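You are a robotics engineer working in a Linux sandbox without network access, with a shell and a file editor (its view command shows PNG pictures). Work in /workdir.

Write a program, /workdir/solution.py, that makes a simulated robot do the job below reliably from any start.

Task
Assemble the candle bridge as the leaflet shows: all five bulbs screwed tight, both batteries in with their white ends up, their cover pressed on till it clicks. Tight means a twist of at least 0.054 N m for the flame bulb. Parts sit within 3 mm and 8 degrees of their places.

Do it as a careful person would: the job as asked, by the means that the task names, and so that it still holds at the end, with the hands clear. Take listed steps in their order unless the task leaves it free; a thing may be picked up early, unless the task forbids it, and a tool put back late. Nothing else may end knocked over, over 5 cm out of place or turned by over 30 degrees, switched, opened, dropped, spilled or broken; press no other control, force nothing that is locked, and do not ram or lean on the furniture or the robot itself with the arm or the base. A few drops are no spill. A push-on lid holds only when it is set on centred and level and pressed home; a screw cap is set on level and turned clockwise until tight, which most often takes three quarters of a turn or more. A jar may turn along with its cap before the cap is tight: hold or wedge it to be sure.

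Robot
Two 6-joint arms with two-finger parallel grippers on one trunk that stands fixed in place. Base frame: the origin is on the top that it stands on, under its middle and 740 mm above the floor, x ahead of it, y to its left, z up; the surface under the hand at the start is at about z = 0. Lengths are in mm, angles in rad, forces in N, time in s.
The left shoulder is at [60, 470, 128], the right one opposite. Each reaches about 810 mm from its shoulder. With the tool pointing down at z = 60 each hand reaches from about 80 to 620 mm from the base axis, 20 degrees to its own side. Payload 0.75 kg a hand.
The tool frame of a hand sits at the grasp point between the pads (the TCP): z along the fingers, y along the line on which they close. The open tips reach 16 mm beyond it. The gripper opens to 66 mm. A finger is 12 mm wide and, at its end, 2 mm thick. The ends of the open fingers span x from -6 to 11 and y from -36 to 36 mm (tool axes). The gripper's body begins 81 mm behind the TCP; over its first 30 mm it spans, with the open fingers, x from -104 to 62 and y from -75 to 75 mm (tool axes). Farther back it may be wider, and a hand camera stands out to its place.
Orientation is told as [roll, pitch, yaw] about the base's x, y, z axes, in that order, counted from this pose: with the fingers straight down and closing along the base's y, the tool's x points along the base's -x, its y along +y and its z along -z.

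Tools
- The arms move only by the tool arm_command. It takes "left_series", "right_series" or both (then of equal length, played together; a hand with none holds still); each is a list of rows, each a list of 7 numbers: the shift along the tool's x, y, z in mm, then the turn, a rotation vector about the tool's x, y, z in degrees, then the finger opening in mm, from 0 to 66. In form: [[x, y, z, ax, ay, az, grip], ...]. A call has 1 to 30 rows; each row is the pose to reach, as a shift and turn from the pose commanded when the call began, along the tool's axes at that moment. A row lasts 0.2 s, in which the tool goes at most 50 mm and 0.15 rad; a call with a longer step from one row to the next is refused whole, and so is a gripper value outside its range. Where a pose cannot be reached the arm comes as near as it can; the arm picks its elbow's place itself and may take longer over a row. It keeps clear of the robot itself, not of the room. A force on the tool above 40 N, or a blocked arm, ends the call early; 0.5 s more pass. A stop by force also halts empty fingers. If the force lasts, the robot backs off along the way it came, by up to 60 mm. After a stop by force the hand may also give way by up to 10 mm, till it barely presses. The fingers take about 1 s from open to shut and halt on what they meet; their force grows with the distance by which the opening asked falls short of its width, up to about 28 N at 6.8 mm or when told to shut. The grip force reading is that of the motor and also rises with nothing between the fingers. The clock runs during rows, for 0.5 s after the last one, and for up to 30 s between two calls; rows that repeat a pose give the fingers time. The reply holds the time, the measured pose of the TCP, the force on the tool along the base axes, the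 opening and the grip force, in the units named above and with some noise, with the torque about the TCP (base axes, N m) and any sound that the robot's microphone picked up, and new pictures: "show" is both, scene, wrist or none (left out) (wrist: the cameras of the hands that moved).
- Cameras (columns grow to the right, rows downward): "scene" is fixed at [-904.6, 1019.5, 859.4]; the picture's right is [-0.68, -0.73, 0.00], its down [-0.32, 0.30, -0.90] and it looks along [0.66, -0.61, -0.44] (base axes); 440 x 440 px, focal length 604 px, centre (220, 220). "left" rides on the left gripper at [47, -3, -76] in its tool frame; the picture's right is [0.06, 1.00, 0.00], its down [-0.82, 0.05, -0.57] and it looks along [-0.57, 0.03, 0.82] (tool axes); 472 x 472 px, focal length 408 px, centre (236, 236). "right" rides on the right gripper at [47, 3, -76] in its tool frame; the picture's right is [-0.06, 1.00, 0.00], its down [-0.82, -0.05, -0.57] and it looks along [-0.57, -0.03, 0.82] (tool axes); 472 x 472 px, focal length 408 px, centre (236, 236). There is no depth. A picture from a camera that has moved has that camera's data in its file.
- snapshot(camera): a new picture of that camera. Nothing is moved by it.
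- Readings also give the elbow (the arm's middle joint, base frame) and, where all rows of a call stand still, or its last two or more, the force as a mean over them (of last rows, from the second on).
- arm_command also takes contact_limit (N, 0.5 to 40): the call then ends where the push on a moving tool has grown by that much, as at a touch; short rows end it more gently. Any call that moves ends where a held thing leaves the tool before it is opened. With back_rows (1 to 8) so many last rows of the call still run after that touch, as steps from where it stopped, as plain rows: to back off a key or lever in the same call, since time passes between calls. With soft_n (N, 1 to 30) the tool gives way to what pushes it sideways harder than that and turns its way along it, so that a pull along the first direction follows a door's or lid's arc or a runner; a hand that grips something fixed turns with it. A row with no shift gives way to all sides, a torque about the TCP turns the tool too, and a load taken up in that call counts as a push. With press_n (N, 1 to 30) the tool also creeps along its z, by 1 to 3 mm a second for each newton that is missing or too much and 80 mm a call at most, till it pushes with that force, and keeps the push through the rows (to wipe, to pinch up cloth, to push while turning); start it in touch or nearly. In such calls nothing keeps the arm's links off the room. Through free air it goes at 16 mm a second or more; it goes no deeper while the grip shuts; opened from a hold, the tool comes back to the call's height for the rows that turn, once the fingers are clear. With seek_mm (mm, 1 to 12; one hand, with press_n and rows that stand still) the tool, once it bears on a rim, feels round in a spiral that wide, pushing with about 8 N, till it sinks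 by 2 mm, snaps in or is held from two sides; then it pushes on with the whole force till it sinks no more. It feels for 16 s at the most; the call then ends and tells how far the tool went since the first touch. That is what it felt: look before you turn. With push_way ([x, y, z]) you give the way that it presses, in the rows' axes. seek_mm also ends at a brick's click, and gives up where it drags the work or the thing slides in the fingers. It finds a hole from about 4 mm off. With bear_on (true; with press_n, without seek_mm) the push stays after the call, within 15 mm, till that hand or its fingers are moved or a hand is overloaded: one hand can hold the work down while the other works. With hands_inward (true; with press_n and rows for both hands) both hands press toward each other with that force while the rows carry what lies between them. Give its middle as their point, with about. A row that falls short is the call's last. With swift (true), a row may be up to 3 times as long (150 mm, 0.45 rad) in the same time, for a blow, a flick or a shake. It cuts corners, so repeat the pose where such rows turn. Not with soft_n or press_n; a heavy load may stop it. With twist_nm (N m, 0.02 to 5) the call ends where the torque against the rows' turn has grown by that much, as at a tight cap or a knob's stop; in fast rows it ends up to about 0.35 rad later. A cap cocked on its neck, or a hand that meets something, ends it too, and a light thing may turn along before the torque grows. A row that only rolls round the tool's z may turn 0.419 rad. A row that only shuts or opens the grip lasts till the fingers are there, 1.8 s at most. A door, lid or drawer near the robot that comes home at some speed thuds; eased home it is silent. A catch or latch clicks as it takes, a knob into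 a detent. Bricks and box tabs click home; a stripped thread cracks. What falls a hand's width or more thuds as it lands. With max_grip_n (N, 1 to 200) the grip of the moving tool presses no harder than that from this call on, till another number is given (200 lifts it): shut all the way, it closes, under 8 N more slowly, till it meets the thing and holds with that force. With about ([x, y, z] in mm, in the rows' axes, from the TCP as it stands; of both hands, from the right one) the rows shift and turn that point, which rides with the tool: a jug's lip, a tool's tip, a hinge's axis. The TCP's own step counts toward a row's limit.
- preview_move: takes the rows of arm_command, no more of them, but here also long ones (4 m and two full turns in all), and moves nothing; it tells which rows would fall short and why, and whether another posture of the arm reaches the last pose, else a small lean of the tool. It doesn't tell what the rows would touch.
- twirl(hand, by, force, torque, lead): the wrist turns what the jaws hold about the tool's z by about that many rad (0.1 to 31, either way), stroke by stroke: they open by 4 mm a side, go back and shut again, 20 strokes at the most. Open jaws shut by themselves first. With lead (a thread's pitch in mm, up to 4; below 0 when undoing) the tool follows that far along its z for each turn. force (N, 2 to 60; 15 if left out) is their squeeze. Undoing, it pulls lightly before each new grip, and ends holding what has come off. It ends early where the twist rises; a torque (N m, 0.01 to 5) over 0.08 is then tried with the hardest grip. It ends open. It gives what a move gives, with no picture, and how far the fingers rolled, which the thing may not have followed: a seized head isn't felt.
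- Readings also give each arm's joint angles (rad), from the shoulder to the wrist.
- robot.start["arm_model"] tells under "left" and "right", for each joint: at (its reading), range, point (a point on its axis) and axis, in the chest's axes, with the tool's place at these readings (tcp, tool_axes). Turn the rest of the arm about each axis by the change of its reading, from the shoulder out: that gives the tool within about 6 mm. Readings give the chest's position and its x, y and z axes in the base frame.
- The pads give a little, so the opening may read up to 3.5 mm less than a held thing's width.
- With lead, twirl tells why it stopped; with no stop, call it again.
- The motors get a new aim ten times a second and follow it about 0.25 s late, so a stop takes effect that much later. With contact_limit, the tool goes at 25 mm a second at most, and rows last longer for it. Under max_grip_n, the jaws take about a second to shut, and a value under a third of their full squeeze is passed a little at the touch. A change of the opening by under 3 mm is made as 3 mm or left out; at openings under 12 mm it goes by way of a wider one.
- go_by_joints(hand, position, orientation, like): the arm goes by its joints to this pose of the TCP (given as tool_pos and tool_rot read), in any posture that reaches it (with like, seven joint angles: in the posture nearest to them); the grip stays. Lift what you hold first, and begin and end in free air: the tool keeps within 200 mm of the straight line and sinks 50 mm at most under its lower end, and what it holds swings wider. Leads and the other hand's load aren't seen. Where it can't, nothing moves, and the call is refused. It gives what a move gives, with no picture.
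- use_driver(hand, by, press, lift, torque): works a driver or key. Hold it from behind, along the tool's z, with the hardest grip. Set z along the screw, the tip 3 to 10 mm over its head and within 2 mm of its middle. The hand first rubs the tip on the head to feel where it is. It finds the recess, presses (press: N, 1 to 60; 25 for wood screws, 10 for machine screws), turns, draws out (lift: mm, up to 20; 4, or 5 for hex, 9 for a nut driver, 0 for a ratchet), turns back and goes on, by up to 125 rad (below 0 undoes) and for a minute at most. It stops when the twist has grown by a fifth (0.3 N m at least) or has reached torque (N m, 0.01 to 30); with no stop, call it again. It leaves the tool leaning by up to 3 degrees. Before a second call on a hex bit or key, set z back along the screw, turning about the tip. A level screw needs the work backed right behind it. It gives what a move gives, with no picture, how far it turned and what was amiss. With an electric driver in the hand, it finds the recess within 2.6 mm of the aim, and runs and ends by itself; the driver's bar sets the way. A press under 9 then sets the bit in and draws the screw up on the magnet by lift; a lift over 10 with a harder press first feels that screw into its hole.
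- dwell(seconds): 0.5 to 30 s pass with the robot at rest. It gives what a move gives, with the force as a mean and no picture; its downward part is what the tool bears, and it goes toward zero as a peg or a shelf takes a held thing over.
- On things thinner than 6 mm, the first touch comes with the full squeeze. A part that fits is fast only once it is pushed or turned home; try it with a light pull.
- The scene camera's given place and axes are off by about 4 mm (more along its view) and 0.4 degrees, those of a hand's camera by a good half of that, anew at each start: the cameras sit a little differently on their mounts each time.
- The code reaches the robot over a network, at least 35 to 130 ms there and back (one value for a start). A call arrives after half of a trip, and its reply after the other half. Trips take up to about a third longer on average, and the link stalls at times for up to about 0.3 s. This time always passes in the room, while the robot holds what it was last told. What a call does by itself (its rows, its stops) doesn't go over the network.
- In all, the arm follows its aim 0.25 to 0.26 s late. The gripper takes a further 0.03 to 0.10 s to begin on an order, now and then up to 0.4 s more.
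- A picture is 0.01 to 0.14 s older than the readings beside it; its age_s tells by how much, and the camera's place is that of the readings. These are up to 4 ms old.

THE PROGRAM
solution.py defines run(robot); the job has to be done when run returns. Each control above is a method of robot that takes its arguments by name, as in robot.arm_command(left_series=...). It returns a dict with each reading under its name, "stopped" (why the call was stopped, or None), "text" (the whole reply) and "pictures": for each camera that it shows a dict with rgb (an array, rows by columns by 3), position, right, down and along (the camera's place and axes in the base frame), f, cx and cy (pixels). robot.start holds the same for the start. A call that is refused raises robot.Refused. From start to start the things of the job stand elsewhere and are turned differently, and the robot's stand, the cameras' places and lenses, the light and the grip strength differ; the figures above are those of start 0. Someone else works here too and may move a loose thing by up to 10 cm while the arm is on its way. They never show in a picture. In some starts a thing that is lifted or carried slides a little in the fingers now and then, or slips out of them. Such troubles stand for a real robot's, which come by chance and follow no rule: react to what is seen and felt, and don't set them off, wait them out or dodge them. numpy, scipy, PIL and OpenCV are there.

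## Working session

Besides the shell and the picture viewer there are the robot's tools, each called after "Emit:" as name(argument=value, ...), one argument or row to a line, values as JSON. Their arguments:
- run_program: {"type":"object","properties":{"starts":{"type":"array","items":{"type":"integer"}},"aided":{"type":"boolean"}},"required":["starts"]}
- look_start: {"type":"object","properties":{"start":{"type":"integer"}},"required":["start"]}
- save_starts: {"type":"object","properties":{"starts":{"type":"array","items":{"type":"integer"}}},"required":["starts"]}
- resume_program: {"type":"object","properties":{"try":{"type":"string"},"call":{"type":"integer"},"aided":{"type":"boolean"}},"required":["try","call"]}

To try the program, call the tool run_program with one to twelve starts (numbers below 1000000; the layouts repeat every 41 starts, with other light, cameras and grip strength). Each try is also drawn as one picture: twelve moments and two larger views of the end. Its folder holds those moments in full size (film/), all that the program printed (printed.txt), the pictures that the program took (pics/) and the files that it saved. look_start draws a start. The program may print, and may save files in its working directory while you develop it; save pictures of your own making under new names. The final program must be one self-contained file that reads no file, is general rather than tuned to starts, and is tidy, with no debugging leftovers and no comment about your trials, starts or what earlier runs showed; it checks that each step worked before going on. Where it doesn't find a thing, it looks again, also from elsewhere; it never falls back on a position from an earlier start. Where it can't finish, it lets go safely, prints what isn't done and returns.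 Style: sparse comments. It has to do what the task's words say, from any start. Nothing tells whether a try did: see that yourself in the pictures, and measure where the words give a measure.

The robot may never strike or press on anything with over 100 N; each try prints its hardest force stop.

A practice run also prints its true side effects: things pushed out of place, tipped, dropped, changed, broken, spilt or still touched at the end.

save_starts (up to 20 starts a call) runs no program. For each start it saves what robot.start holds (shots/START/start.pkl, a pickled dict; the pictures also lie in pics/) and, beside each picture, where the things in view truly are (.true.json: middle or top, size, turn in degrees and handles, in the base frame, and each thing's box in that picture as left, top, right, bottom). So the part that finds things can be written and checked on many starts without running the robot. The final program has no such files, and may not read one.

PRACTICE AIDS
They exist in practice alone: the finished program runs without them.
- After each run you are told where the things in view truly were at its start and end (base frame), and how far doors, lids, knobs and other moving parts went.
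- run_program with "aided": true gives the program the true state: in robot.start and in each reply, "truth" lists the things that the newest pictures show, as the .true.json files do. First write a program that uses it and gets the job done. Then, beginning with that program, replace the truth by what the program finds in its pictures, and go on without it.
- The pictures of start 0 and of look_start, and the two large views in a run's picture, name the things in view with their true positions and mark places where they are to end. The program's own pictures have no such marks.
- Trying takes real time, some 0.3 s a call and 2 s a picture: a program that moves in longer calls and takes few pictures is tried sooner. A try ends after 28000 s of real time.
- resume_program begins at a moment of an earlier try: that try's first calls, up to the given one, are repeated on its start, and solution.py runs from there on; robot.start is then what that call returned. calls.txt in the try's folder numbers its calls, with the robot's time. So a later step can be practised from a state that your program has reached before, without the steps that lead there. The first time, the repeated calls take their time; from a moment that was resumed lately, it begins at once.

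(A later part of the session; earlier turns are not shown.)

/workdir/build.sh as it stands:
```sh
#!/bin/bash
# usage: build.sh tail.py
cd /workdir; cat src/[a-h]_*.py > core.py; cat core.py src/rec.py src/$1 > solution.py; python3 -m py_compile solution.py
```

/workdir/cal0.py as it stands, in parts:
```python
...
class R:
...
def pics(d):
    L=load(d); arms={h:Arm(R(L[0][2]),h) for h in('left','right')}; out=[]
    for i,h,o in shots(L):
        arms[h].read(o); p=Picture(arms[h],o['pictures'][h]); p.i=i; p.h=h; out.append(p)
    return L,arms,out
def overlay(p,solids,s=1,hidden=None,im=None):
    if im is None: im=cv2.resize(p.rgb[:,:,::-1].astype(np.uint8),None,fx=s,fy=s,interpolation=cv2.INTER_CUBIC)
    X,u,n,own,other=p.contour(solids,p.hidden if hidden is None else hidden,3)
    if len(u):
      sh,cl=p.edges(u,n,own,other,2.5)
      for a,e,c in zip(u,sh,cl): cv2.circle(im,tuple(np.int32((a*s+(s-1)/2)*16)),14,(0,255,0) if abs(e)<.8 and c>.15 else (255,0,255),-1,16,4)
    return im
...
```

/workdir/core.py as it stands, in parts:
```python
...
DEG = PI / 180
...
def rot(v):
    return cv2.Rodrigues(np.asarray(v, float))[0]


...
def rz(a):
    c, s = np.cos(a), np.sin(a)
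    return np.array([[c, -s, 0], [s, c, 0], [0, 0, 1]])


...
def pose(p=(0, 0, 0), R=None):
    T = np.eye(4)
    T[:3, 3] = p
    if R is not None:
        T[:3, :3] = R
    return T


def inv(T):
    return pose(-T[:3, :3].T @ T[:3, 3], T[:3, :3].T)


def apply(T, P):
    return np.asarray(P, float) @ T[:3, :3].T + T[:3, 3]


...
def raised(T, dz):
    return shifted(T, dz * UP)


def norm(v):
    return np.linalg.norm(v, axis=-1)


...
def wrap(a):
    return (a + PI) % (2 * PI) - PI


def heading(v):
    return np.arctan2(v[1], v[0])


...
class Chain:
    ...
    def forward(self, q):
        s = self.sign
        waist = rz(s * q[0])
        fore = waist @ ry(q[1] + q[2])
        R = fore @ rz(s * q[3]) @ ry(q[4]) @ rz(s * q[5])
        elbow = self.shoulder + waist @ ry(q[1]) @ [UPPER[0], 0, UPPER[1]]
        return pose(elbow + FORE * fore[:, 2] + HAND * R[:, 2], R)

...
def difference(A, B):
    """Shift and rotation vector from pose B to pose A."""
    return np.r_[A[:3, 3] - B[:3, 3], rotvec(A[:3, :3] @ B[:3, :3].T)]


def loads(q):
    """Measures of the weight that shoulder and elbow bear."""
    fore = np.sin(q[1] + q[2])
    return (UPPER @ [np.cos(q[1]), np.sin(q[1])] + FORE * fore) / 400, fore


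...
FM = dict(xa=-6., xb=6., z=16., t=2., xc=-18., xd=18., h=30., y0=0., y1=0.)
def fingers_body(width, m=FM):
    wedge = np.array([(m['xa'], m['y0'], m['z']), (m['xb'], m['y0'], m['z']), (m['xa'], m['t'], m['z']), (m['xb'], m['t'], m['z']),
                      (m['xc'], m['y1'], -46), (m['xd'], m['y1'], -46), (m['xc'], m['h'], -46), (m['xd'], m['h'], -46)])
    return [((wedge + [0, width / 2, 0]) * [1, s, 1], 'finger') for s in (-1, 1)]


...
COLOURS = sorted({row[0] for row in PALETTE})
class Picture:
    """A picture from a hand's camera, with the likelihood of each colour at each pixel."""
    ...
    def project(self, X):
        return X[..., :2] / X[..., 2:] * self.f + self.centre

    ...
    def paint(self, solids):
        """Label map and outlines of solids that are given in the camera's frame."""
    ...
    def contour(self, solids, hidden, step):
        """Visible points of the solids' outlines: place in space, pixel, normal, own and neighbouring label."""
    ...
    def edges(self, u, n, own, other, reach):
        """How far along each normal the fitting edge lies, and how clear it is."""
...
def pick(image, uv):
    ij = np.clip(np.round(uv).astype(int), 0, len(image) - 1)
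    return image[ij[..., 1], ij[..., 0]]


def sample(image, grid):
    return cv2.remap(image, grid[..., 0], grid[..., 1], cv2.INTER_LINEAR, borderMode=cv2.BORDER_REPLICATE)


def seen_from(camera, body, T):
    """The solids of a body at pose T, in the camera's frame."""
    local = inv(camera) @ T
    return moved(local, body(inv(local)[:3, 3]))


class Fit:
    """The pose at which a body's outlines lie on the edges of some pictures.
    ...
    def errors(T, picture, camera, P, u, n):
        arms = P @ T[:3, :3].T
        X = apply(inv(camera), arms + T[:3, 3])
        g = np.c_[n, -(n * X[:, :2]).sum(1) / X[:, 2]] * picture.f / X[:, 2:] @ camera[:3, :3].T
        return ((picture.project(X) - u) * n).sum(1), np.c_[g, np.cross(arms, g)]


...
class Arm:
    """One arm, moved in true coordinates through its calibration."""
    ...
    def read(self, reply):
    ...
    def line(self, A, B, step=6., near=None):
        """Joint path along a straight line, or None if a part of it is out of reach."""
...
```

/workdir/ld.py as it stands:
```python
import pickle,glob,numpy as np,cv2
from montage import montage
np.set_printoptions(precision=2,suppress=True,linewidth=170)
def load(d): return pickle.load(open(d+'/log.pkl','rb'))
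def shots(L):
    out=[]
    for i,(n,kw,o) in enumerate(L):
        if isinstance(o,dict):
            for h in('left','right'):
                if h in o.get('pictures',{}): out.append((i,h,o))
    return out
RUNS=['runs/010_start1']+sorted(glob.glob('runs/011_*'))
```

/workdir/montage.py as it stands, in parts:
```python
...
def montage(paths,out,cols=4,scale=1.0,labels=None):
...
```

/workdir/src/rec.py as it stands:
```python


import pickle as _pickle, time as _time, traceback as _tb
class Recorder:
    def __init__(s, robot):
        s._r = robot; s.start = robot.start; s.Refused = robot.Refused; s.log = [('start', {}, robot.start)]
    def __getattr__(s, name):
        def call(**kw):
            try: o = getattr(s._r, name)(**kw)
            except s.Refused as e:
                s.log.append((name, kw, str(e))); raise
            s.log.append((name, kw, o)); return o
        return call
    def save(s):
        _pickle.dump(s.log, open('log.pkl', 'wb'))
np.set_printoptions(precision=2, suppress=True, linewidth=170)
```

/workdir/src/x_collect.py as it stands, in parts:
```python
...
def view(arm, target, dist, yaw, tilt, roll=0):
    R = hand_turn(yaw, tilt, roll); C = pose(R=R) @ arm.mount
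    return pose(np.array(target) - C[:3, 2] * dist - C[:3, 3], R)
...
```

```bash
cd /workdir && cat > cal1.py <<'E'
from cal0 import *
res=pickle.load(open('cal0.pkl','rb'))
def delta(x): return pose(x[:3],rot(x[3:6]))
def cam(arm,q,x):
    fl=np.zeros(6); l=loads(q); fl[1]=x[15]*(l[0]-.6); fl[2]=x[16]*(l[1]-.8)
    return pose(x[12:15])@arm.chain.forward(q+x[:6]+fl)@arm.nominal_mount@delta(x[6:12])
def solve(arms,V,sig):
    n=len(sig)
    def f(z):
        B=pose((z[0],z[1],0),rz(z[2])); r=[]
        for h,q,M in V:
            x=z[3:3+n]*sig if h=='left' else z[3+n:]*sig
            A=cam(arms[h],q,x)@M
            r.append(difference(raised(A,0)@pose((0,0,50)),B@pose((0,0,50)))/[.3,.3,.3,.0015,.0015,.0015])
        return np.r_[np.concatenate(r),z[3:]]
    h,q,M=V[0]; A=arms[h].chain.forward(q)@arms[h].nominal_mount@M
    s=least_squares(f,np.r_[A[:2,3],heading(A[:,0]),np.zeros(2*n)])
    r=s.fun[:6*len(V)].reshape(-1,6)*[.3,.3,.3,.086,.086,.086]
    return s.x[:3],{'left':s.x[3:3+n]*sig,'right':s.x[3+n:]*sig},r
if __name__=='__main__':
  D={}
  for d in RUNS:
    L=load(d); arms={h:Arm(R(L[0][2]),h) for h in('left','right')}; V=[]
    for i,h,o in shots(L):
        if (d,i) in res and res[d,i][1]>.7: arms[h].read(o); V.append((h,arms[h].q.copy(),res[d,i][0]))
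    D[d]=(arms,V,[t for t in L[0][2]['truth'] if t['name']=='candle bridge'][0],L[0][2]['chest position'])
  base=[1*DEG,1*DEG,1*DEG,3*DEG,3*DEG,4*DEG]+[2.5]*3+[.3*DEG]*3
  for name,sig in (('plain',base+[1e-6]*5),('base',base+[3]*3+[1e-6]*2),('flex',base+[1e-6]*3+[.02]*2),('both',base+[3]*3+[.02]*2)):
    allr=[];X=[];E=[];out={}
    for d,(arms,V,t,ch) in D.items():
        b,x,r=solve(arms,V,np.array(sig)); allr.append(r); X+=[x['left'],x['right']]; E.append(np.r_[b[:2]-t['centre'][:2],wrap(b[2]-t['yaw']*DEG)/DEG]); out[d]=(b,x)
    X=np.array(X)*([57.3]*6+[1]*3+[57.3]*3+[1]*3+[57.3]*2)
    print(name,'rms',np.sqrt((np.vstack(allr)**2).mean(0)),'truth',np.mean(E,0),np.std(E,0)); print(' mean L',X[::2].mean(0));print(' mean R',X[1::2].mean(0)); print(' std',X.std(0))
    pickle.dump(out,open('cal1_%s.pkl'%name,'wb'))
  print(X)
E
python3 cal1.py
```

```text
plain rms [0.23 0.26 0.41 0.08 0.09 0.06] truth [ 2.61 -0.61 -0.06] [3.9  2.96 0.34]
 mean L [-0.01  0.13 -0.15  0.14 -0.64 -0.05  0.13  0.3  -0.05 -0.07 -0.03 -0.02 -0.    0.   -0.    0.    0.  ]
 mean R [-0.19 -0.09  0.15  0.21 -0.65 -0.05 -0.71 -0.11  0.26  0.01  0.05  0.05  0.    0.   -0.    0.    0.  ]
 std [0.81 0.34 0.4  2.03 1.23 2.86 1.29 1.22 2.36 0.15 0.17 0.12 0.   0.   0.   0.   0.  ]
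base rms [0.22 0.22 0.38 0.07 0.09 0.05] truth [ 1.9  -0.55 -0.09] [3.26 3.08 0.32]
 mean L [ 0.06  0.12 -0.16  0.13 -0.63 -0.01  0.07  0.3  -0.03 -0.07 -0.03 -0.02 -0.08  0.41 -0.17  0.    0.  ]
 mean R [-0.08 -0.11  0.13  0.2  -0.63  0.09 -0.5   0.06  0.05  0.01  0.07  0.06  0.08 -0.41 -0.49  0.    0.  ]
 std [0.65 0.24 0.39 2.03 1.22 2.77 1.12 1.16 2.23 0.16 0.17 0.12 0.65 1.67 1.27 0.   0.  ]
flex rms [0.22 0.25 0.36 0.07 0.08 0.06] truth [ 2.28 -0.61 -0.08] [3.67 2.85 0.35]
 mean L [ 0.01  0.05 -0.17  0.14 -0.64 -0.05  0.14  0.27  0.06 -0.06 -0.03 -0.02 -0.   -0.   -0.    0.08  0.35]
 mean R [-0.16 -0.17  0.16  0.2  -0.66  0.01 -0.66 -0.11  0.34  0.02  0.06  0.05  0.   -0.    0.    0.06  0.23]
 std [0.79 0.55 0.48 2.03 1.24 2.82 1.25 1.23 2.29 0.16 0.17 0.12 0.   0.   0.   0.24 0.63]
both rms [0.21 0.21 0.35 0.07 0.08 0.05] truth [ 1.87 -0.5  -0.09] [3.3  2.92 0.31]
 mean L [ 0.04 -0.03 -0.15  0.14 -0.6  -0.03  0.1   0.34 -0.06 -0.06 -0.03 -0.02 -0.08  0.02 -0.61  0.11  0.29]
 mean R [-0.1  -0.21  0.11  0.2  -0.61  0.08 -0.54  0.09 -0.02  0.02  0.07  0.06  0.08 -0.02 -0.81  0.08  0.28]
 std [0.66 0.36 0.41 2.03 1.22 2.76 1.12 1.2  2.19 0.16 0.17 0.12 0.67 1.46 1.04 0.16 0.61]
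[[ 0.89  0.53 -0.16 -1.75 -2.81  1.37  1.06  0.09  2.01  0.08  0.07  0.02 -1.52  1.43 -0.04 -0.03 -0.27]
 [-1.88 -0.61 -0.24  4.87 -0.31 -0.83  0.01 -0.61 -3.5  -0.03  0.04  0.02  1.52 -1.43 -0.8   0.23  0.43]
 [ 0.57  0.15  0.15 -3.24  1.03  2.01 -0.5   2.2  -2.4  -0.36  0.12  0.08 -0.28 -2.01 -1.81  0.04  0.36]
 [ 0.07  0.11 -0.29  0.63 -0.05  3.38  0.07 -0.55  0.49 -0.22  0.29  0.23  0.28  2.01 -0.77  0.   -0.62]
 [ 0.26  0.07 -0.25  0.57 -1.87 -5.94  0.89  0.13  4.48  0.14  0.06  0.07 -0.29  0.38 -0.5   0.08 -0.46]
 [-0.26 -0.85  0.47  0.24 -1.35  1.83 -1.    2.43 -1.09 -0.04  0.01  0.04  0.29 -0.38 -1.43  0.44  0.09]
 [-0.24 -0.35 -0.    0.14  0.07 -2.33 -0.14 -1.72  1.61 -0.08 -0.24 -0.15  0.09  0.52 -1.58  0.14  0.23]
 [-0.07  0.29 -0.55  1.15 -0.55  1.79 -0.37 -0.5   4.07  0.19 -0.05 -0.02 -0.09 -0.52 -1.66 -0.14  0.83]
 [ 0.24  0.4  -0.13 -1.25  0.04  0.21  1.83  2.81  0.76 -0.28  0.15  0.08  0.12 -2.86 -0.45  0.08 -0.3 ]
 [ 0.46  0.03 -0.09 -2.55 -0.07  0.65  1.51 -0.34 -1.88 -0.04  0.14  0.08 -0.12  2.86 -1.42  0.08  0.07]
 [ 0.74 -0.09 -0.51  1.12 -3.96 -1.79 -0.49  0.08 -0.29  0.18 -0.05 -0.02 -0.68  1.93 -0.11  0.15  0.65]
 [-0.51 -0.39  0.93 -0.31 -0.64 -2.64 -2.08 -0.61  1.06  0.03  0.15  0.12  0.68 -1.93  0.49  0.02 -0.34]
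 [-0.1  -0.56 -0.28  1.99  0.19 -1.29  0.76  0.8   0.37  0.1  -0.04 -0.03  0.29  1.56 -1.28  0.27  1.68]
 [ 0.43 -0.54  0.7  -0.91  0.13 -1.56 -0.31  1.33  2.58  0.22  0.35  0.24 -0.29 -1.56  1.18  0.19 -0.46]
 [-0.25  0.06  0.53  0.87  0.19 -1.46 -1.56 -0.35 -4.2  -0.07 -0.06 -0.01 -0.01 -0.05  1.71 -0.01 -0.34]
 [-0.27 -0.24  0.51  0.12  0.92  0.98  0.73 -0.29 -0.    0.22  0.2   0.14  0.01  0.05  0.81  0.02  0.17]
 [ 0.21  0.13 -0.49 -1.61  0.17  6.86  0.25 -0.97  0.34 -0.11  0.09  0.01 -0.23  0.75 -1.96  0.01  0.37]
 [-0.21 -0.34 -0.48  2.33 -2.08  0.81 -1.69 -0.35  1.04  0.08  0.12  0.12  0.23 -0.75 -2.13  0.27  0.81]
 [-1.52 -0.66 -0.47  4.67  0.49 -2.76 -0.92  1.56 -2.56 -0.15 -0.21 -0.12  1.28 -0.09 -0.6   0.41  1.01]
 [ 0.81  0.21  0.17 -2.54 -0.75 -1.88 -0.01 -0.88 -1.98 -0.17 -0.28 -0.21 -1.28  0.09 -1.29 -0.24  1.46]
 [-0.35 -0.04 -0.08 -0.01 -0.14  4.77 -0.07 -0.89 -0.75 -0.1  -0.19 -0.17  0.4  -1.4  -0.04  0.11  0.22]
 [ 0.38  0.05  0.09 -0.86 -1.97 -1.63 -2.81  1.39 -1.03 -0.01 -0.18 -0.1  -0.4   1.4  -1.84 -0.02  0.66]]
```

```bash
cd /workdir && cat > cal2.py <<'E'
from cal1 import *
def solve2(arms,V,sig,B0):
    n=len(sig)
    def f(z):
        B=pose((z[0],z[1],0),rz(z[2])); r=[]
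        for h,q,M in V:
            x=z[3:3+n]*sig if h=='left' else z[3+n:]*sig
            A=cam(arms[h],q,x)@M
            r.append(difference(A@pose((0,0,50)),B@pose((0,0,50)))/[.3,.3,.4,.0015,.0015,.0015])
        return np.r_[np.concatenate(r),z[3:],(z[:3]-B0)/[.3,.3,.005]]
    s=least_squares(f,np.r_[B0,np.zeros(2*n)])
    r=s.fun[:6*len(V)].reshape(-1,6)*[.3,.3,.4,.086,.086,.086]
    return s.x[:3],{'left':s.x[3:3+n]*sig,'right':s.x[3+n:]*sig},r
base=[1*DEG,1*DEG,1*DEG,3*DEG,3*DEG,4*DEG]+[2.5]*3+[.3*DEG]*3
D={}
for d in RUNS:
    L=load(d); arms={h:Arm(R(L[0][2]),h) for h in('left','right')}; V=[]
    for i,h,o in shots(L):
        if (d,i) in res and res[d,i][1]>.7: arms[h].read(o); V.append((h,arms[h].q.copy(),res[d,i][0]))
    D[d]=(arms,V,[t for t in L[0][2]['truth'] if t['name']=='candle bridge'][0],L[0][2]['chest position'],L[0][2]['chest axes'])
for name,sig in (('base',base+[3]*3+[1e-6]*2),('both',base+[3]*3+[.02]*2),('plain',base+[1e-6]*5),('flex',base+[1e-6]*3+[.02]*2)):
    allr=[];X=[];E=[];out={}
    for d,(arms,V,t,ch,ax) in D.items():
        b,x,r=solve2(arms,V,np.array(sig),np.r_[t['centre'][:2],t['yaw']*DEG]); allr.append(r); X+=[x['left'],x['right']]; E.append(np.r_[b[:2]-t['centre'][:2],wrap(b[2]-t['yaw']*DEG)/DEG]); out[d]=(b,x)
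    X=np.array(X)*([57.3]*6+[1]*3+[57.3]*3+[1]*3+[57.3]*2)
    print(name,'rms',np.sqrt((np.vstack(allr)**2).mean(0)),'truth',np.mean(E,0),np.std(E,0)); print(' mean L',X[::2].mean(0));print(' mean R',X[1::2].mean(0)); print(' std',X.std(0))
    if name=='base': print(np.c_[X[::2,[0,12,13,14]],X[1::2,[0,12,13,14]],[v[3] for v in D.values()],[v[4][0][1]*57 for v in D.values()]])
    pickle.dump(out,open('cal2_%s.pkl'%name,'wb'))
E
python3 cal2.py
```

```text
base rms [0.22 0.22 0.41 0.07 0.08 0.05] truth [ 0.03 -0.01 -0.05] [0.05 0.04 0.17]
 mean L [ 0.05  0.09 -0.14  0.13 -0.62  0.01  0.04  0.31 -0.01 -0.06 -0.04 -0.03 -2.01  0.79 -0.29  0.   -0.  ]
 mean R [-0.02 -0.13  0.14  0.2  -0.62  0.11 -0.45  0.05  0.05  0.02  0.07  0.06 -1.21 -0.01 -0.61  0.    0.  ]
 std [0.65 0.24 0.38 2.03 1.22 2.77 1.08 1.15 2.21 0.16 0.17 0.11 3.23 2.75 1.25 0.   0.  ]
[[  1.03  -6.21   0.85  -0.16  -1.7   -3.01  -3.17  -0.69  -0.2    0.1  128.     0.  ]
 [  0.81   1.37  -4.59  -1.58  -0.18  -1.72  -0.54  -1.42   0.2    0.1  128.1    0.02]
 [  0.21  -4.91   2.5   -0.29   0.03  -1.93  -1.14   0.83  -0.     0.1  128.2    0.02]
 [ -0.18  -1.15  -0.4   -1.04  -0.14  -1.97  -1.09  -2.52   0.1    0.1  127.9    0.02]
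 [  0.19  -3.67  -1.54  -0.23   0.61  -2.38   3.4   -1.27   0.3    0.   127.9    0.02]
 [  0.32  -8.17   5.68   0.19   0.04   1.08   0.83   0.8   -0.1    0.1  127.9    0.  ]
 [ -0.21   3.4    4.16  -0.7    0.45   4.09  -0.04   2.12   0.1   -0.1  128.1    0.02]
 [ -0.33   3.23   0.55   1.56  -0.32   3.43   1.13   0.93  -0.1    0.   127.9    0.02]
 [  0.36  -2.93  -2.51  -1.98  -0.27  -4.37  -4.92  -1.53  -0.1    0.   127.9    0.  ]
 [ -1.6   -0.77   4.1    0.99   0.91  -1.17   3.51  -1.64   0.1   -0.1  128.     0.02]
 [ -0.1   -2.32  -0.15   0.02   0.32  -5.37   1.89  -2.26   0.1    0.1  128.     0.02]]
both rms [0.21 0.21 0.38 0.06 0.08 0.05] truth [ 0.03 -0.01 -0.05] [0.06 0.04 0.16]
 mean L [ 0.03 -0.05 -0.11  0.14 -0.6  -0.01  0.06  0.35 -0.04 -0.06 -0.03 -0.02 -1.95  0.44 -0.63  0.11  0.17]
 mean R [-0.03 -0.2   0.11  0.2  -0.61  0.11 -0.48  0.07  0.02  0.02  0.07  0.06 -1.18  0.2  -0.79  0.06  0.25]
 std [0.66 0.37 0.38 2.04 1.22 2.76 1.08 1.18 2.17 0.16 0.16 0.11 3.24 2.47 1.06 0.17 0.5 ]
plain rms [0.36 0.43 0.66 0.09 0.09 0.07] truth [ 0.62 -0.29 -0.09] [0.85 1.18 0.35]
 mean L [ 0.15 -0.09  0.11  0.12 -0.65  0.06 -0.04  0.11  0.26 -0.09 -0.05 -0.03  0.    0.    0.    0.   -0.  ]
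 mean R [ 0.01 -0.23  0.28  0.2  -0.64  0.18 -0.34 -0.38  0.57  0.    0.09  0.07 -0.   -0.   -0.    0.   -0.  ]
 std [0.8  0.52 0.44 2.03 1.32 2.81 1.06 1.34 2.37 0.15 0.17 0.12 0.   0.   0.   0.   0.  ]
flex rms [0.36 0.43 0.41 0.1  0.09 0.07] truth [ 0.44 -0.2  -0.11] [0.72 0.88 0.35]
 mean L [ 0.16 -0.3   0.24  0.12 -0.69  0.05 -0.02  0.15  0.35 -0.06 -0.05 -0.03 -0.    0.   -0.    0.24 -0.11]
 mean R [ 0.04 -0.32  0.33  0.2  -0.68  0.22 -0.3  -0.28  0.51  0.02  0.09  0.07 -0.   -0.   -0.    0.12 -0.01]
 std [0.81 0.83 0.61 2.04 1.37 2.81 1.04 1.31 2.37 0.16 0.16 0.11 0.   0.   0.   0.45 0.71]
```

```bash
cd /workdir && cat > modelfit.py <<'E'
from cal1 import *
def sdist(p,camera,body,T,u,lab):
    "signed distance of measured points u to the outline of their solid"
    so=seen_from(camera,body,T); out=np.zeros(len(u))
    for k in set(lab):
        uv=p.project(so[k][0][so[k][0][:,2]>12]); H=uv[cv2.convexHull(uv.astype(np.float32),returnPoints=False).ravel()]
        d=np.roll(H,-1,0)-H; n=np.c_[d[:,1],-d[:,0]]/(norm(d)[:,None]+1e-9)
        out[lab==k]=-((u[lab==k][:,None]-H)*n).sum(2).max(1)
    return out
def refit(items,make,m,free,rounds=5,reach=3,damp=1.):
    "items: dicts with views, T, prior, spread"
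    for it in range(rounds):
        A=np.eye(len(free))*damp; b=np.zeros(len(free)); body=make(m); sc=[]
        for I in items:
            bd=lambda m:(lambda eye:make(m)(eye,I))
            f=Fit(bd(m),I['T'],I['views'],I['spread'],(reach*2,reach,reach) if it else I.get('reaches',(12,9,6,4,3,3)),I['prior']); I['T']=f.pose; I['score']=f.score; sc.append(f.score)
            rs=[];Js=[];Jm=[];W=[]
            for p,c,hid in I['views']:
                so=seen_from(c,bd(m),f.pose); X,u,n,own,other=p.contour(so,hid,3)
                if len(u)<5: continue
                lab=pick(p.paint(so)[0],u-1.5*n).astype(int)-1
                sh,cl=p.edges(u,n,own,other,reach); um=u+n*sh[:,None]
                r,J=Fit.errors(f.pose,p,c,apply(inv(f.pose)@c,X),um,n)
                d0=sdist(p,c,bd(m),f.pose,u,lab)
                Jm.append(np.array([(sdist(p,c,bd({**m,k:m[k]+.05}),f.pose,u,lab)-d0)/.05 for k in free]).T); rs.append(r); Js.append(J); W.append(cl/(1+(r/(reach/4))**2))
            if not rs or f.score<I.get('min',.3): continue
            r,J,Jm,w=map(np.concatenate,(rs,Js,Jm,W)); K=np.diag(1/np.square(I['spread']))
            H=np.linalg.inv(J.T@(J*w[:,None])+K); B=J.T@(Jm*w[:,None]); g=J.T@(w*r)+K@difference(f.pose,I['prior'])
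            A+=Jm.T@(Jm*w[:,None])-B.T@H@B; b+=Jm.T@(w*r)-B.T@H@g
        for k,x in zip(free,-np.linalg.solve(A,b)): m[k]+=x
        print(np.round(np.median(sc),2),{k:round(float(m[k]),2) for k in free})
    print('sd',np.sqrt(np.diag(np.linalg.inv(A))))
    return m
def calibrated(d,name='base'):
    L,arms,P=pics(d); b,x=pickle.load(open('cal2_%s.pkl'%name,'rb'))[d]
    for h,a in arms.items():
        a.offsets=x[h][:6]; a.mount=a.nominal_mount@delta(x[h][6:12]); a.chain.shoulder=a.chain.shoulder+x[h][12:15]
    return L,arms,P,pose((b[0],b[1],0),rz(b[2]))
E
cat > t.py <<'E'
from modelfit import *
items=[]
for d in RUNS:
    L,arms,P,B=calibrated(d)
    for h,a in arms.items():
        V=[p for p in P if p.h==h][-5:-2]
        for p in V: p.like={'finger':p.like['finger']*0+np.clip((4.5-p.tone[...,2])/.4,0,1).astype(np.float32),**{k:p.like['red'] for k in COLOURS if k!='finger'}}
        items.append(dict(views=[(p,a.mount,p.hidden&False) for p in V],T=np.eye(4),prior=np.eye(4),spread=np.array([.7,.7,.7,.003,.003,.003])/8,w=V[0].width,reaches=(20,15,12,9,6,4,3),min=.05))
m=dict(FM)
make=lambda m:(lambda eye,I:fingers_body(I['w'],m))
m=refit(items,make,m,[k for k in m if k not in('t',)],4,8)
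m=refit(items,make,m,[k for k in m ],4,3)
print(np.array([np.r_[difference(I['T'],np.eye(4))*[1,1,1,57,57,57],I['score']] for I in items]))
montage([overlay(I['views'][0][0],seen_from(I['views'][0][1],lambda e:fingers_body(I['w'],m),I['T']),2,I['views'][0][2])[200:] for I in items[:2]],'v/a.png',2)
E
python3 t.py
```

```text
0.2 {'xa': -5.8, 'xb': 6.72, 'z': 17.95, 'xc': -15.86, 'xd': 18.95, 'h': 30.84, 'y0': 0.69, 'y1': -0.17}
0.23 {'xa': -5.37, 'xb': 6.7, 'z': 21.07, 'xc': -13.96, 'xd': 18.15, 'h': 40.02, 'y0': 1.83, 'y1': -0.09}
0.35 {'xa': -3.79, 'xb': 7.1, 'z': 20.11, 'xc': -14.32, 'xd': 17.89, 'h': 40.97, 'y0': 1.64, 'y1': 1.03}
0.75 {'xa': -0.22, 'xb': 9.26, 'z': 13.24, 'xc': -15.24, 'xd': 18.49, 'h': 38.21, 'y0': -0.81, 'y1': 1.83}
sd [0.14 0.09 0.26 0.08 0.23 0.86 0.1  0.04]
0.93 {'xa': 0.59, 'xb': 10.06, 'z': 11.74, 't': 0.85, 'xc': -15.55, 'xd': 18.66, 'h': 37.36, 'y0': -1.35, 'y1': 2.01}
0.94 {'xa': 0.73, 'xb': 10.27, 'z': 11.48, 't': 0.38, 'xc': -15.97, 'xd': 18.81, 'h': 36.72, 'y0': -1.45, 'y1': 2.23}
0.95 {'xa': 0.72, 'xb': 10.31, 'z': 11.51, 't': 0.19, 'xc': -16.16, 'xd': 18.95, 'h': 36.24, 'y0': -1.45, 'y1': 2.33}
0.96 {'xa': 0.6, 'xb': 10.23, 'z': 11.74, 't': 0.21, 'xc': -16.45, 'xd': 19.02, 'h': 35.96, 'y0': -1.36, 'y1': 2.48}
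sd [0.14 0.11 0.26 0.12 0.12 0.24 0.87 0.09 0.06]
[[ 0.01 -0.23 -0.69  0.01 -0.01  0.01  0.98]
 [-0.21  0.24  0.81 -0.01  0.01  0.02  0.91]
 [ 0.08  0.4  -0.08 -0.06  0.   -0.    0.96]
 [ 0.23  0.33 -0.17 -0.08 -0.02  0.07  0.94]
 [-0.32 -0.2   0.63 -0.01  0.04  0.02  0.96]
 [-0.17  1.17 -0.33 -0.01  0.   -0.07  0.92]
 [-0.09 -0.66  0.33 -0.03  0.01  0.07  0.97]
 [-0.09  0.17 -0.03  0.06  0.03 -0.08  0.95]
 [ 0.2   0.04 -0.15  0.02  0.   -0.02  0.96]
 [-0.16  0.27  0.32  0.07  0.01 -0.05  0.97]
 [-0.1  -1.04  0.1   0.05  0.    0.01  0.97]
 [-0.15 -0.13  0.12 -0.03  0.01  0.    0.98]
 [ 0.25 -0.18 -0.29  0.04 -0.01 -0.02  0.98]
 [-0.63  0.47  0.77 -0.04  0.04  0.    0.93]
 [ 0.14 -0.25  0.05 -0.1  -0.01  0.1   0.89]
 [-0.16  0.26  0.54  0.04  0.02 -0.04  0.95]
 [ 0.64 -0.37 -0.23 -0.01 -0.03  0.03  0.97]
 [-0.12  0.48 -0.38 -0.09 -0.02  0.06  0.88]
 [-0.12 -0.47  0.73  0.04  0.03 -0.03  0.91]
 [ 0.42 -0.06 -0.86  0.06 -0.04 -0.04  0.91]
 [ 0.12 -0.44  0.16 -0.04 -0.01  0.06  0.97]
 [ 0.28 -0.16 -0.96 -0.03 -0.03 -0.    0.92]]
```

View /workdir/v/a.png

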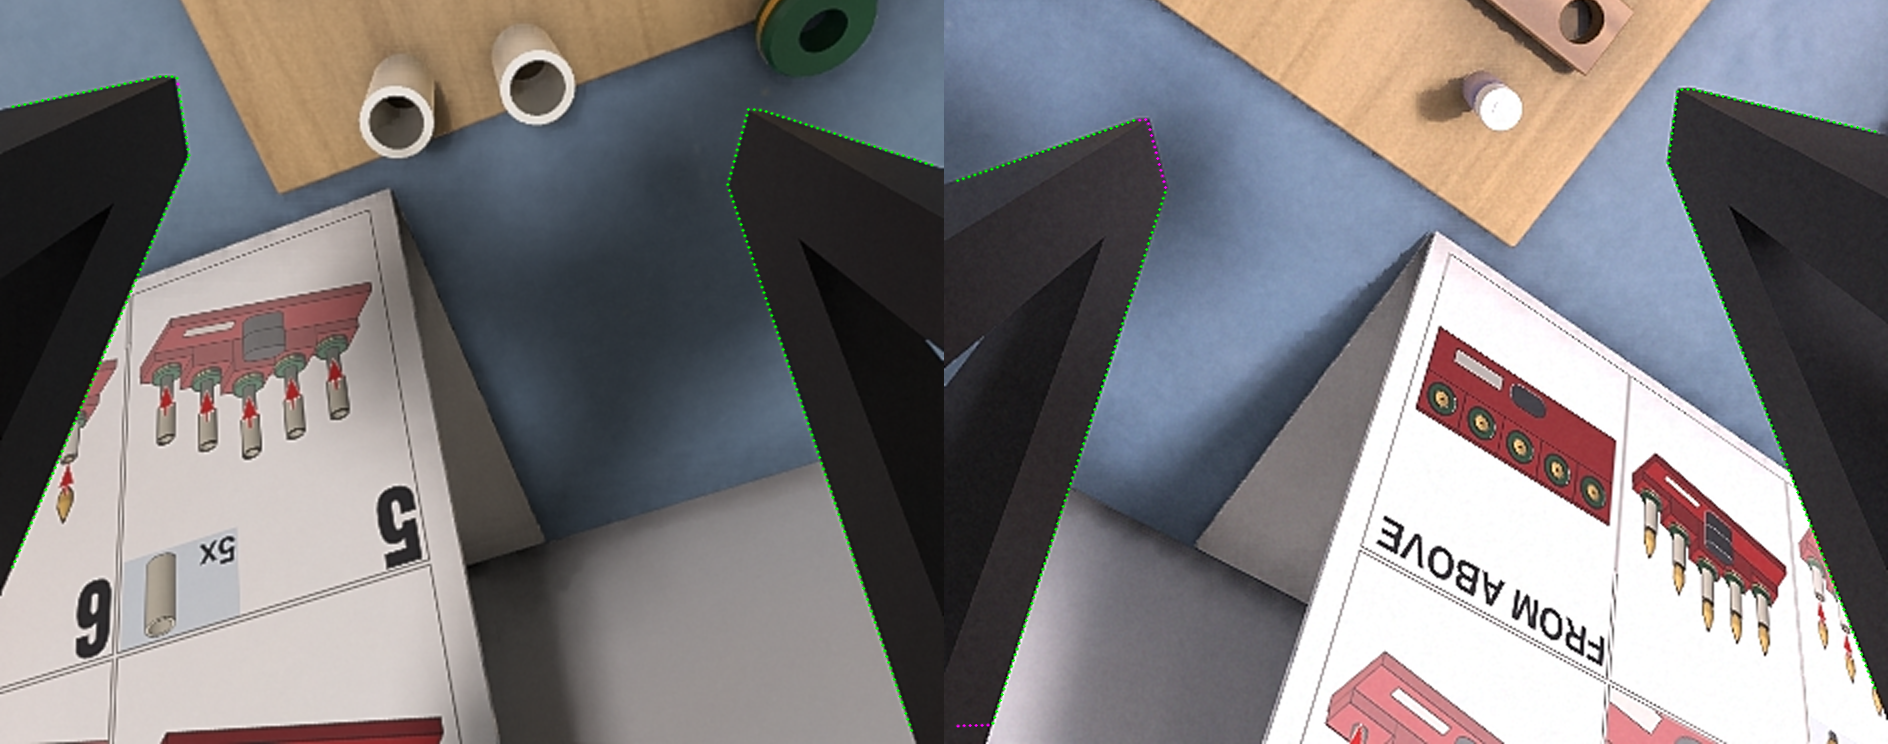

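```bash
cd /workdir && cat >> modelfit.py <<'E'
def start0():
    L=load('runs/006_start0'); arms={h:Arm(R(L[0]),h) for h in('left','right')}
    M,VV=pickle.load(open('ba1.pkl','rb')); V=[]
    for i,h,Rr,t in VV: arms[h].read(L[i]); V.append((h,arms[h].q.copy(),pose(t,Rr)))
    b,x,r=solve(arms,V,np.array([1*DEG,1*DEG,1*DEG,3*DEG,3*DEG,4*DEG]+[2.5]*3+[.3*DEG]*3+[3,3,1.5,1e-6,1e-6]))
    for h,a in arms.items():
        a.offsets=x[h][:6]; a.mount=a.nominal_mount@delta(x[h][6:12]); a.chain.shoulder=a.chain.shoulder+x[h][12:15]
    return arms,pose((b[0],b[1],0),rz(b[2]))
def oldpics(d,arms,tag=None):
    out=[]
    for o in load(d)[1:]:
        h=o.get('hand')
        if h in o['pictures'] and (tag is None or o.get('tag')==tag):
            arms[h].read(o); out.append(Picture(arms[h],o['pictures'][h]))
    return out
def darken(p): p.like={'finger':np.clip((4.5-p.tone[...,2])/.4,0,1).astype(np.float32),**{k:p.like['red'] for k in COLOURS if k!='finger'}}
E
cat > t.py <<'E'
from modelfit import *
items=[]
for d in RUNS:
    L,arms,P,B=calibrated(d)
    for h,a in arms.items():
        V=[p for p in P if p.h==h][-5:-3]
        for p in V: darken(p)
        items.append(dict(views=[(p,a.mount,p.hidden&False) for p in V],T=np.eye(4),prior=np.eye(4),spread=np.array([.7,.7,.7,.003,.003,.003])/8,w=V[0].width,reaches=(9,6,4,3),min=.05))
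arms,B=start0(); P=oldpics('runs/007_start0',arms)[:12]
import core
so=core.seen_from
def sf(camera,body,T):
    return so(camera,body,T)
# per-view width: encode in the camera matrix
class Cam(np.ndarray): pass
cur={}
def seen2(camera,body,T):
    cur['w']=getattr(camera,'w',None); return so(camera,body,T)
core.seen_from=seen2
import modelfit; modelfit.seen_from=seen2
for V in (P[:5],P[6:11]):
    vs=[]
    for p in V:
        darken(p); c=p.arm.mount.copy().view(Cam); c.w=p.width
        hid=np.zeros((472,472),bool); hid[195:,:100]=p.width<45; hid[195:,372:]=p.width<45
        vs.append((p,c,hid))
    items.append(dict(views=vs,T=np.eye(4),prior=np.eye(4),spread=np.array([.5,.5,.5,.003,.003,.003])/8,w=0,reaches=(9,6,4,3),min=.05))
m={'xa': -1.3, 'xb': 8.7, 'z': 15.4, 't': 1, 'xc': -16.45, 'xd': 19.02, 'h': 35.96, 'y0': 0, 'y1': 2.48}
make=lambda m:(lambda eye,I:fingers_body(cur['w'] or I['w'],m))
m=refit(items,make,m,[k for k in m if k not in('t',)],3,5)
m=refit(items,make,m,[k for k in m ],4,2.5)
print(np.array([np.r_[difference(I['T'],np.eye(4))*[1,1,1,57,57,57],I['score']] for I in items[-2:]]))
I=items[-1]
montage([overlay(p,so(c,lambda e:fingers_body(p.width,m),I['T']),1.5,h)[150:] for p,c,h in I['views'][1::2]],'v/a.png',2)
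E
python3 t.py
```

```text
0.9 {'xa': -1.34, 'xb': 8.81, 'z': 15.38, 'xc': -17.08, 'xd': 20.4, 'h': 30.65, 'y0': -0.03, 'y1': 2.81}
0.9 {'xa': -1.33, 'xb': 8.84, 'z': 15.37, 'xc': -18.06, 'xd': 20.94, 'h': 28.76, 'y0': -0.04, 'y1': 3.33}
0.91 {'xa': -1.36, 'xb': 8.82, 'z': 15.43, 'xc': -19.18, 'xd': 21.03, 'h': 28.52, 'y0': -0.03, 'y1': 3.9}
sd [0.05 0.03 0.09 0.08 0.12 0.36 0.03 0.04]
0.93 {'xa': -1.38, 'xb': 8.71, 'z': 15.49, 't': 1.39, 'xc': -19.71, 'xd': 20.91, 'h': 28.8, 'y0': -0.02, 'y1': 4.17}
0.92 {'xa': -1.4, 'xb': 8.65, 'z': 15.54, 't': 1.52, 'xc': -20.11, 'xd': 20.86, 'h': 28.91, 'y0': -0.01, 'y1': 4.37}
0.92 {'xa': -1.43, 'xb': 8.62, 'z': 15.59, 't': 1.58, 'xc': -20.49, 'xd': 20.85, 'h': 28.92, 'y0': 0.0, 'y1': 4.57}
0.92 {'xa': -1.45, 'xb': 8.59, 'z': 15.63, 't': 1.62, 'xc': -20.98, 'xd': 20.81, 'h': 29.05, 'y0': 0.02, 'y1': 4.82}
sd [0.05 0.05 0.09 0.09 0.11 0.12 0.38 0.03 0.06]
[[-0.13 -0.3  -0.08 -0.03 -0.02  0.04  0.7 ]
 [-0.09 -0.04  0.02 -0.    0.01 -0.01  0.19]]
```

View /workdir/v/a.png

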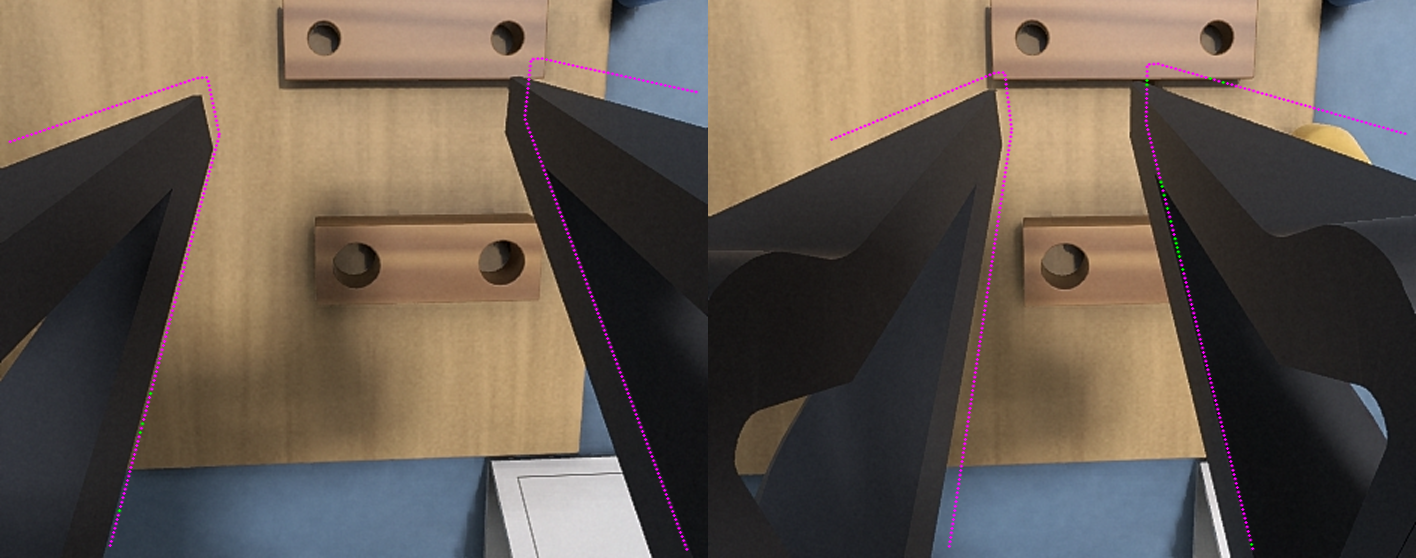

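```bash
cd /workdir && sed -i "s/spread=np.array(\[.5,.5,.5,.003,.003,.003\])\/8,w=0,reaches=(9,6,4,3)/spread=np.array([3,3,3,.005,.005,.005])\/8,w=0,reaches=(25,20,16,12,9,6,4,3)/; s/^m={.*/m={'xa': -1.45, 'xb': 8.59, 'z': 15.63, 't': 1.62, 'xc': -20.98, 'xd': 20.81, 'h': 29.05, 'y0': 0.02, 'y1': 4.82}/" t.py && echo "print([difference(a.mount,a.nominal_mount)*[1,1,1,57,57,57] for a in arms.values()],[a.offsets/DEG for a in arms.values()])" >> t.py && python3 t.py
```

```text
0.92 {'xa': -1.42, 'xb': 8.64, 'z': 15.57, 'xc': -22.56, 'xd': 20.83, 'h': 28.94, 'y0': 0.0, 'y1': 5.66}
0.91 {'xa': -1.36, 'xb': 8.68, 'z': 15.48, 'xc': -23.18, 'xd': 20.73, 'h': 29.31, 'y0': -0.04, 'y1': 5.97}
0.92 {'xa': -1.35, 'xb': 8.69, 'z': 15.45, 'xc': -23.28, 'xd': 20.7, 'h': 29.41, 'y0': -0.05, 'y1': 6.02}
sd [0.04 0.03 0.06 0.05 0.11 0.33 0.02 0.02]
0.93 {'xa': -1.33, 'xb': 8.69, 'z': 15.42, 't': 1.64, 'xc': -23.3, 'xd': 20.66, 'h': 29.48, 'y0': -0.05, 'y1': 6.03}
0.92 {'xa': -1.32, 'xb': 8.69, 'z': 15.42, 't': 1.65, 'xc': -23.3, 'xd': 20.67, 'h': 29.45, 'y0': -0.06, 'y1': 6.04}
0.92 {'xa': -1.32, 'xb': 8.68, 'z': 15.42, 't': 1.65, 'xc': -23.31, 'xd': 20.66, 'h': 29.46, 'y0': -0.06, 'y1': 6.04}
0.92 {'xa': -1.32, 'xb': 8.68, 'z': 15.42, 't': 1.65, 'xc': -23.31, 'xd': 20.66, 'h': 29.46, 'y0': -0.06, 'y1': 6.04}
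sd [0.04 0.04 0.07 0.08 0.05 0.12 0.35 0.02 0.02]
[[-0.28 -0.26  0.23 -0.04 -0.01  0.03  0.98]
 [-4.17 -2.34  2.57 -0.01  0.09 -0.05  0.96]]
[array([ 1.86, -1.89, -2.7 ,  0.02, -0.06,  0.03]), array([-2.19, -2.68,  1.74,  0.04,  0.6 , -0.01])] [array([-0.71,  0.09,  0.67, -2.01,  0.22, -2.36]), array([-0.71, -0.91,  1.25,  1.96, -2.5 , -6.27])]
```

```bash
cd /workdir && sed -i "s/^FM = .*/FM = {'xa': -1.3, 'xb': 8.7, 'z': 15.4, 't': 1.65, 'xc': -23.3, 'xd': 20.7, 'h': 29.5, 'y0': 0., 'y1': 6.05}/" src/b_shapes.py && ./build.sh x_collect.py && cat > t.py <<'E'
from modelfit import *
ims=[]
for d in RUNS[:10]:
    L,arms,P,B=calibrated(d)
    X,Y=np.meshgrid(np.arange(720,-80,-2.5),np.arange(600,-600,-2.5),indexing='ij')
    G=np.dstack([X,Y,X*0+4]); best=np.full(X.shape,-1.); im=np.zeros(X.shape+(3,),np.uint8)
    for p in P:
        c=p.camera; Z=apply(inv(c),G); uv=np.float32(p.project(Z)); ok=(Z[...,2]>20)&(uv>0).all(2)&(uv<471).all(2)&~pick(p.hidden,np.clip(uv,0,471))
        s=np.where(ok,c[2,3]/norm(G-c[:3,3]),-1); u=s>best; best[u]=s[u]; im[u]=sample(p.rgb,uv)[u][:,::-1]
    for x in (400,500,600): cv2.line(im,(0,int((720-x)/2.5)),(12,int((720-x)/2.5)),(0,255,255))
    ims.append(im)
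montage(ims,'v/a.png',4,.95,[d[9:] for d in RUNS])
E
python3 t.py
```

```text
(no output)
```

View /workdir/v/a.png

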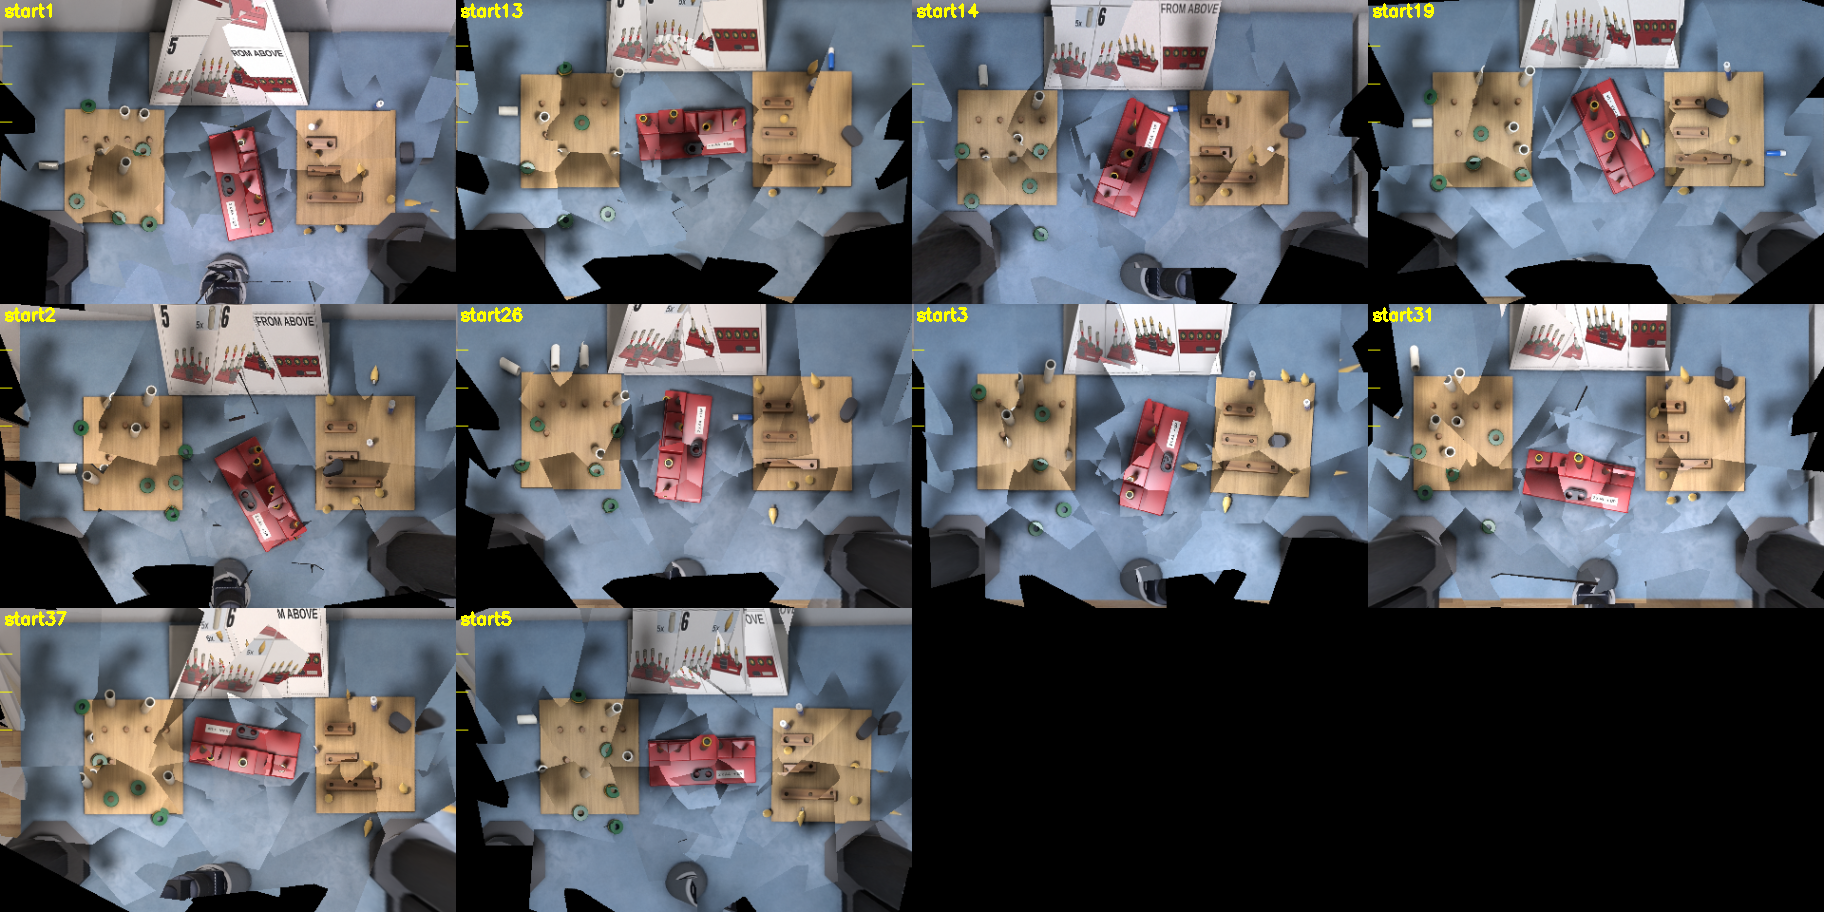

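```bash
cd /workdir && cat > t.py <<'E'
from modelfit import *
ims=[]
d='runs/011_start2'
L,arms,P,B=calibrated(d); print(B[:3,3])
for y0 in(380,-230):
  for z in (8,23):
    X,Y=np.meshgrid(np.arange(500,150,-.8),np.arange(y0,y0-320,-.8),indexing='ij')
    G=np.dstack([X,Y,X*0+z]); st=[]
    for p in P:
        c=p.camera; Z=apply(inv(c),G); uv=np.float32(p.project(Z)); ok=(Z[...,2]>20)&(uv>0).all(2)&(uv<471).all(2)&~pick(p.hidden,np.clip(uv,0,471))&(Z[...,2]<480)
        a=sample(p.rgb,uv)[...,::-1].copy(); a[~ok]=np.nan; st.append(a)
    im=np.nan_to_num(np.nanmedian(st,0)).astype(np.uint8)
    for x in range(150,500,50): cv2.line(im,(0,int((500-x)/.8)),(400,int((500-x)/.8)),(0,255,255)); cv2.putText(im,str(x),(0,int((500-x)/.8)),0,.4,(0,255,255))
    for y in range(-550,400,50): cv2.line(im,(int((y0-y)/.8),0),(int((y0-y)/.8),440),(0,255,255)); cv2.putText(im,str(y),(int((y0-y)/.8),10),0,.4,(0,255,255))
    ims.append(im)
montage(ims,'v/a.png',4,1.15)
E
python3 t.py 2>/dev/null
```

```text
[220.06 -83.02   0.  ]
```

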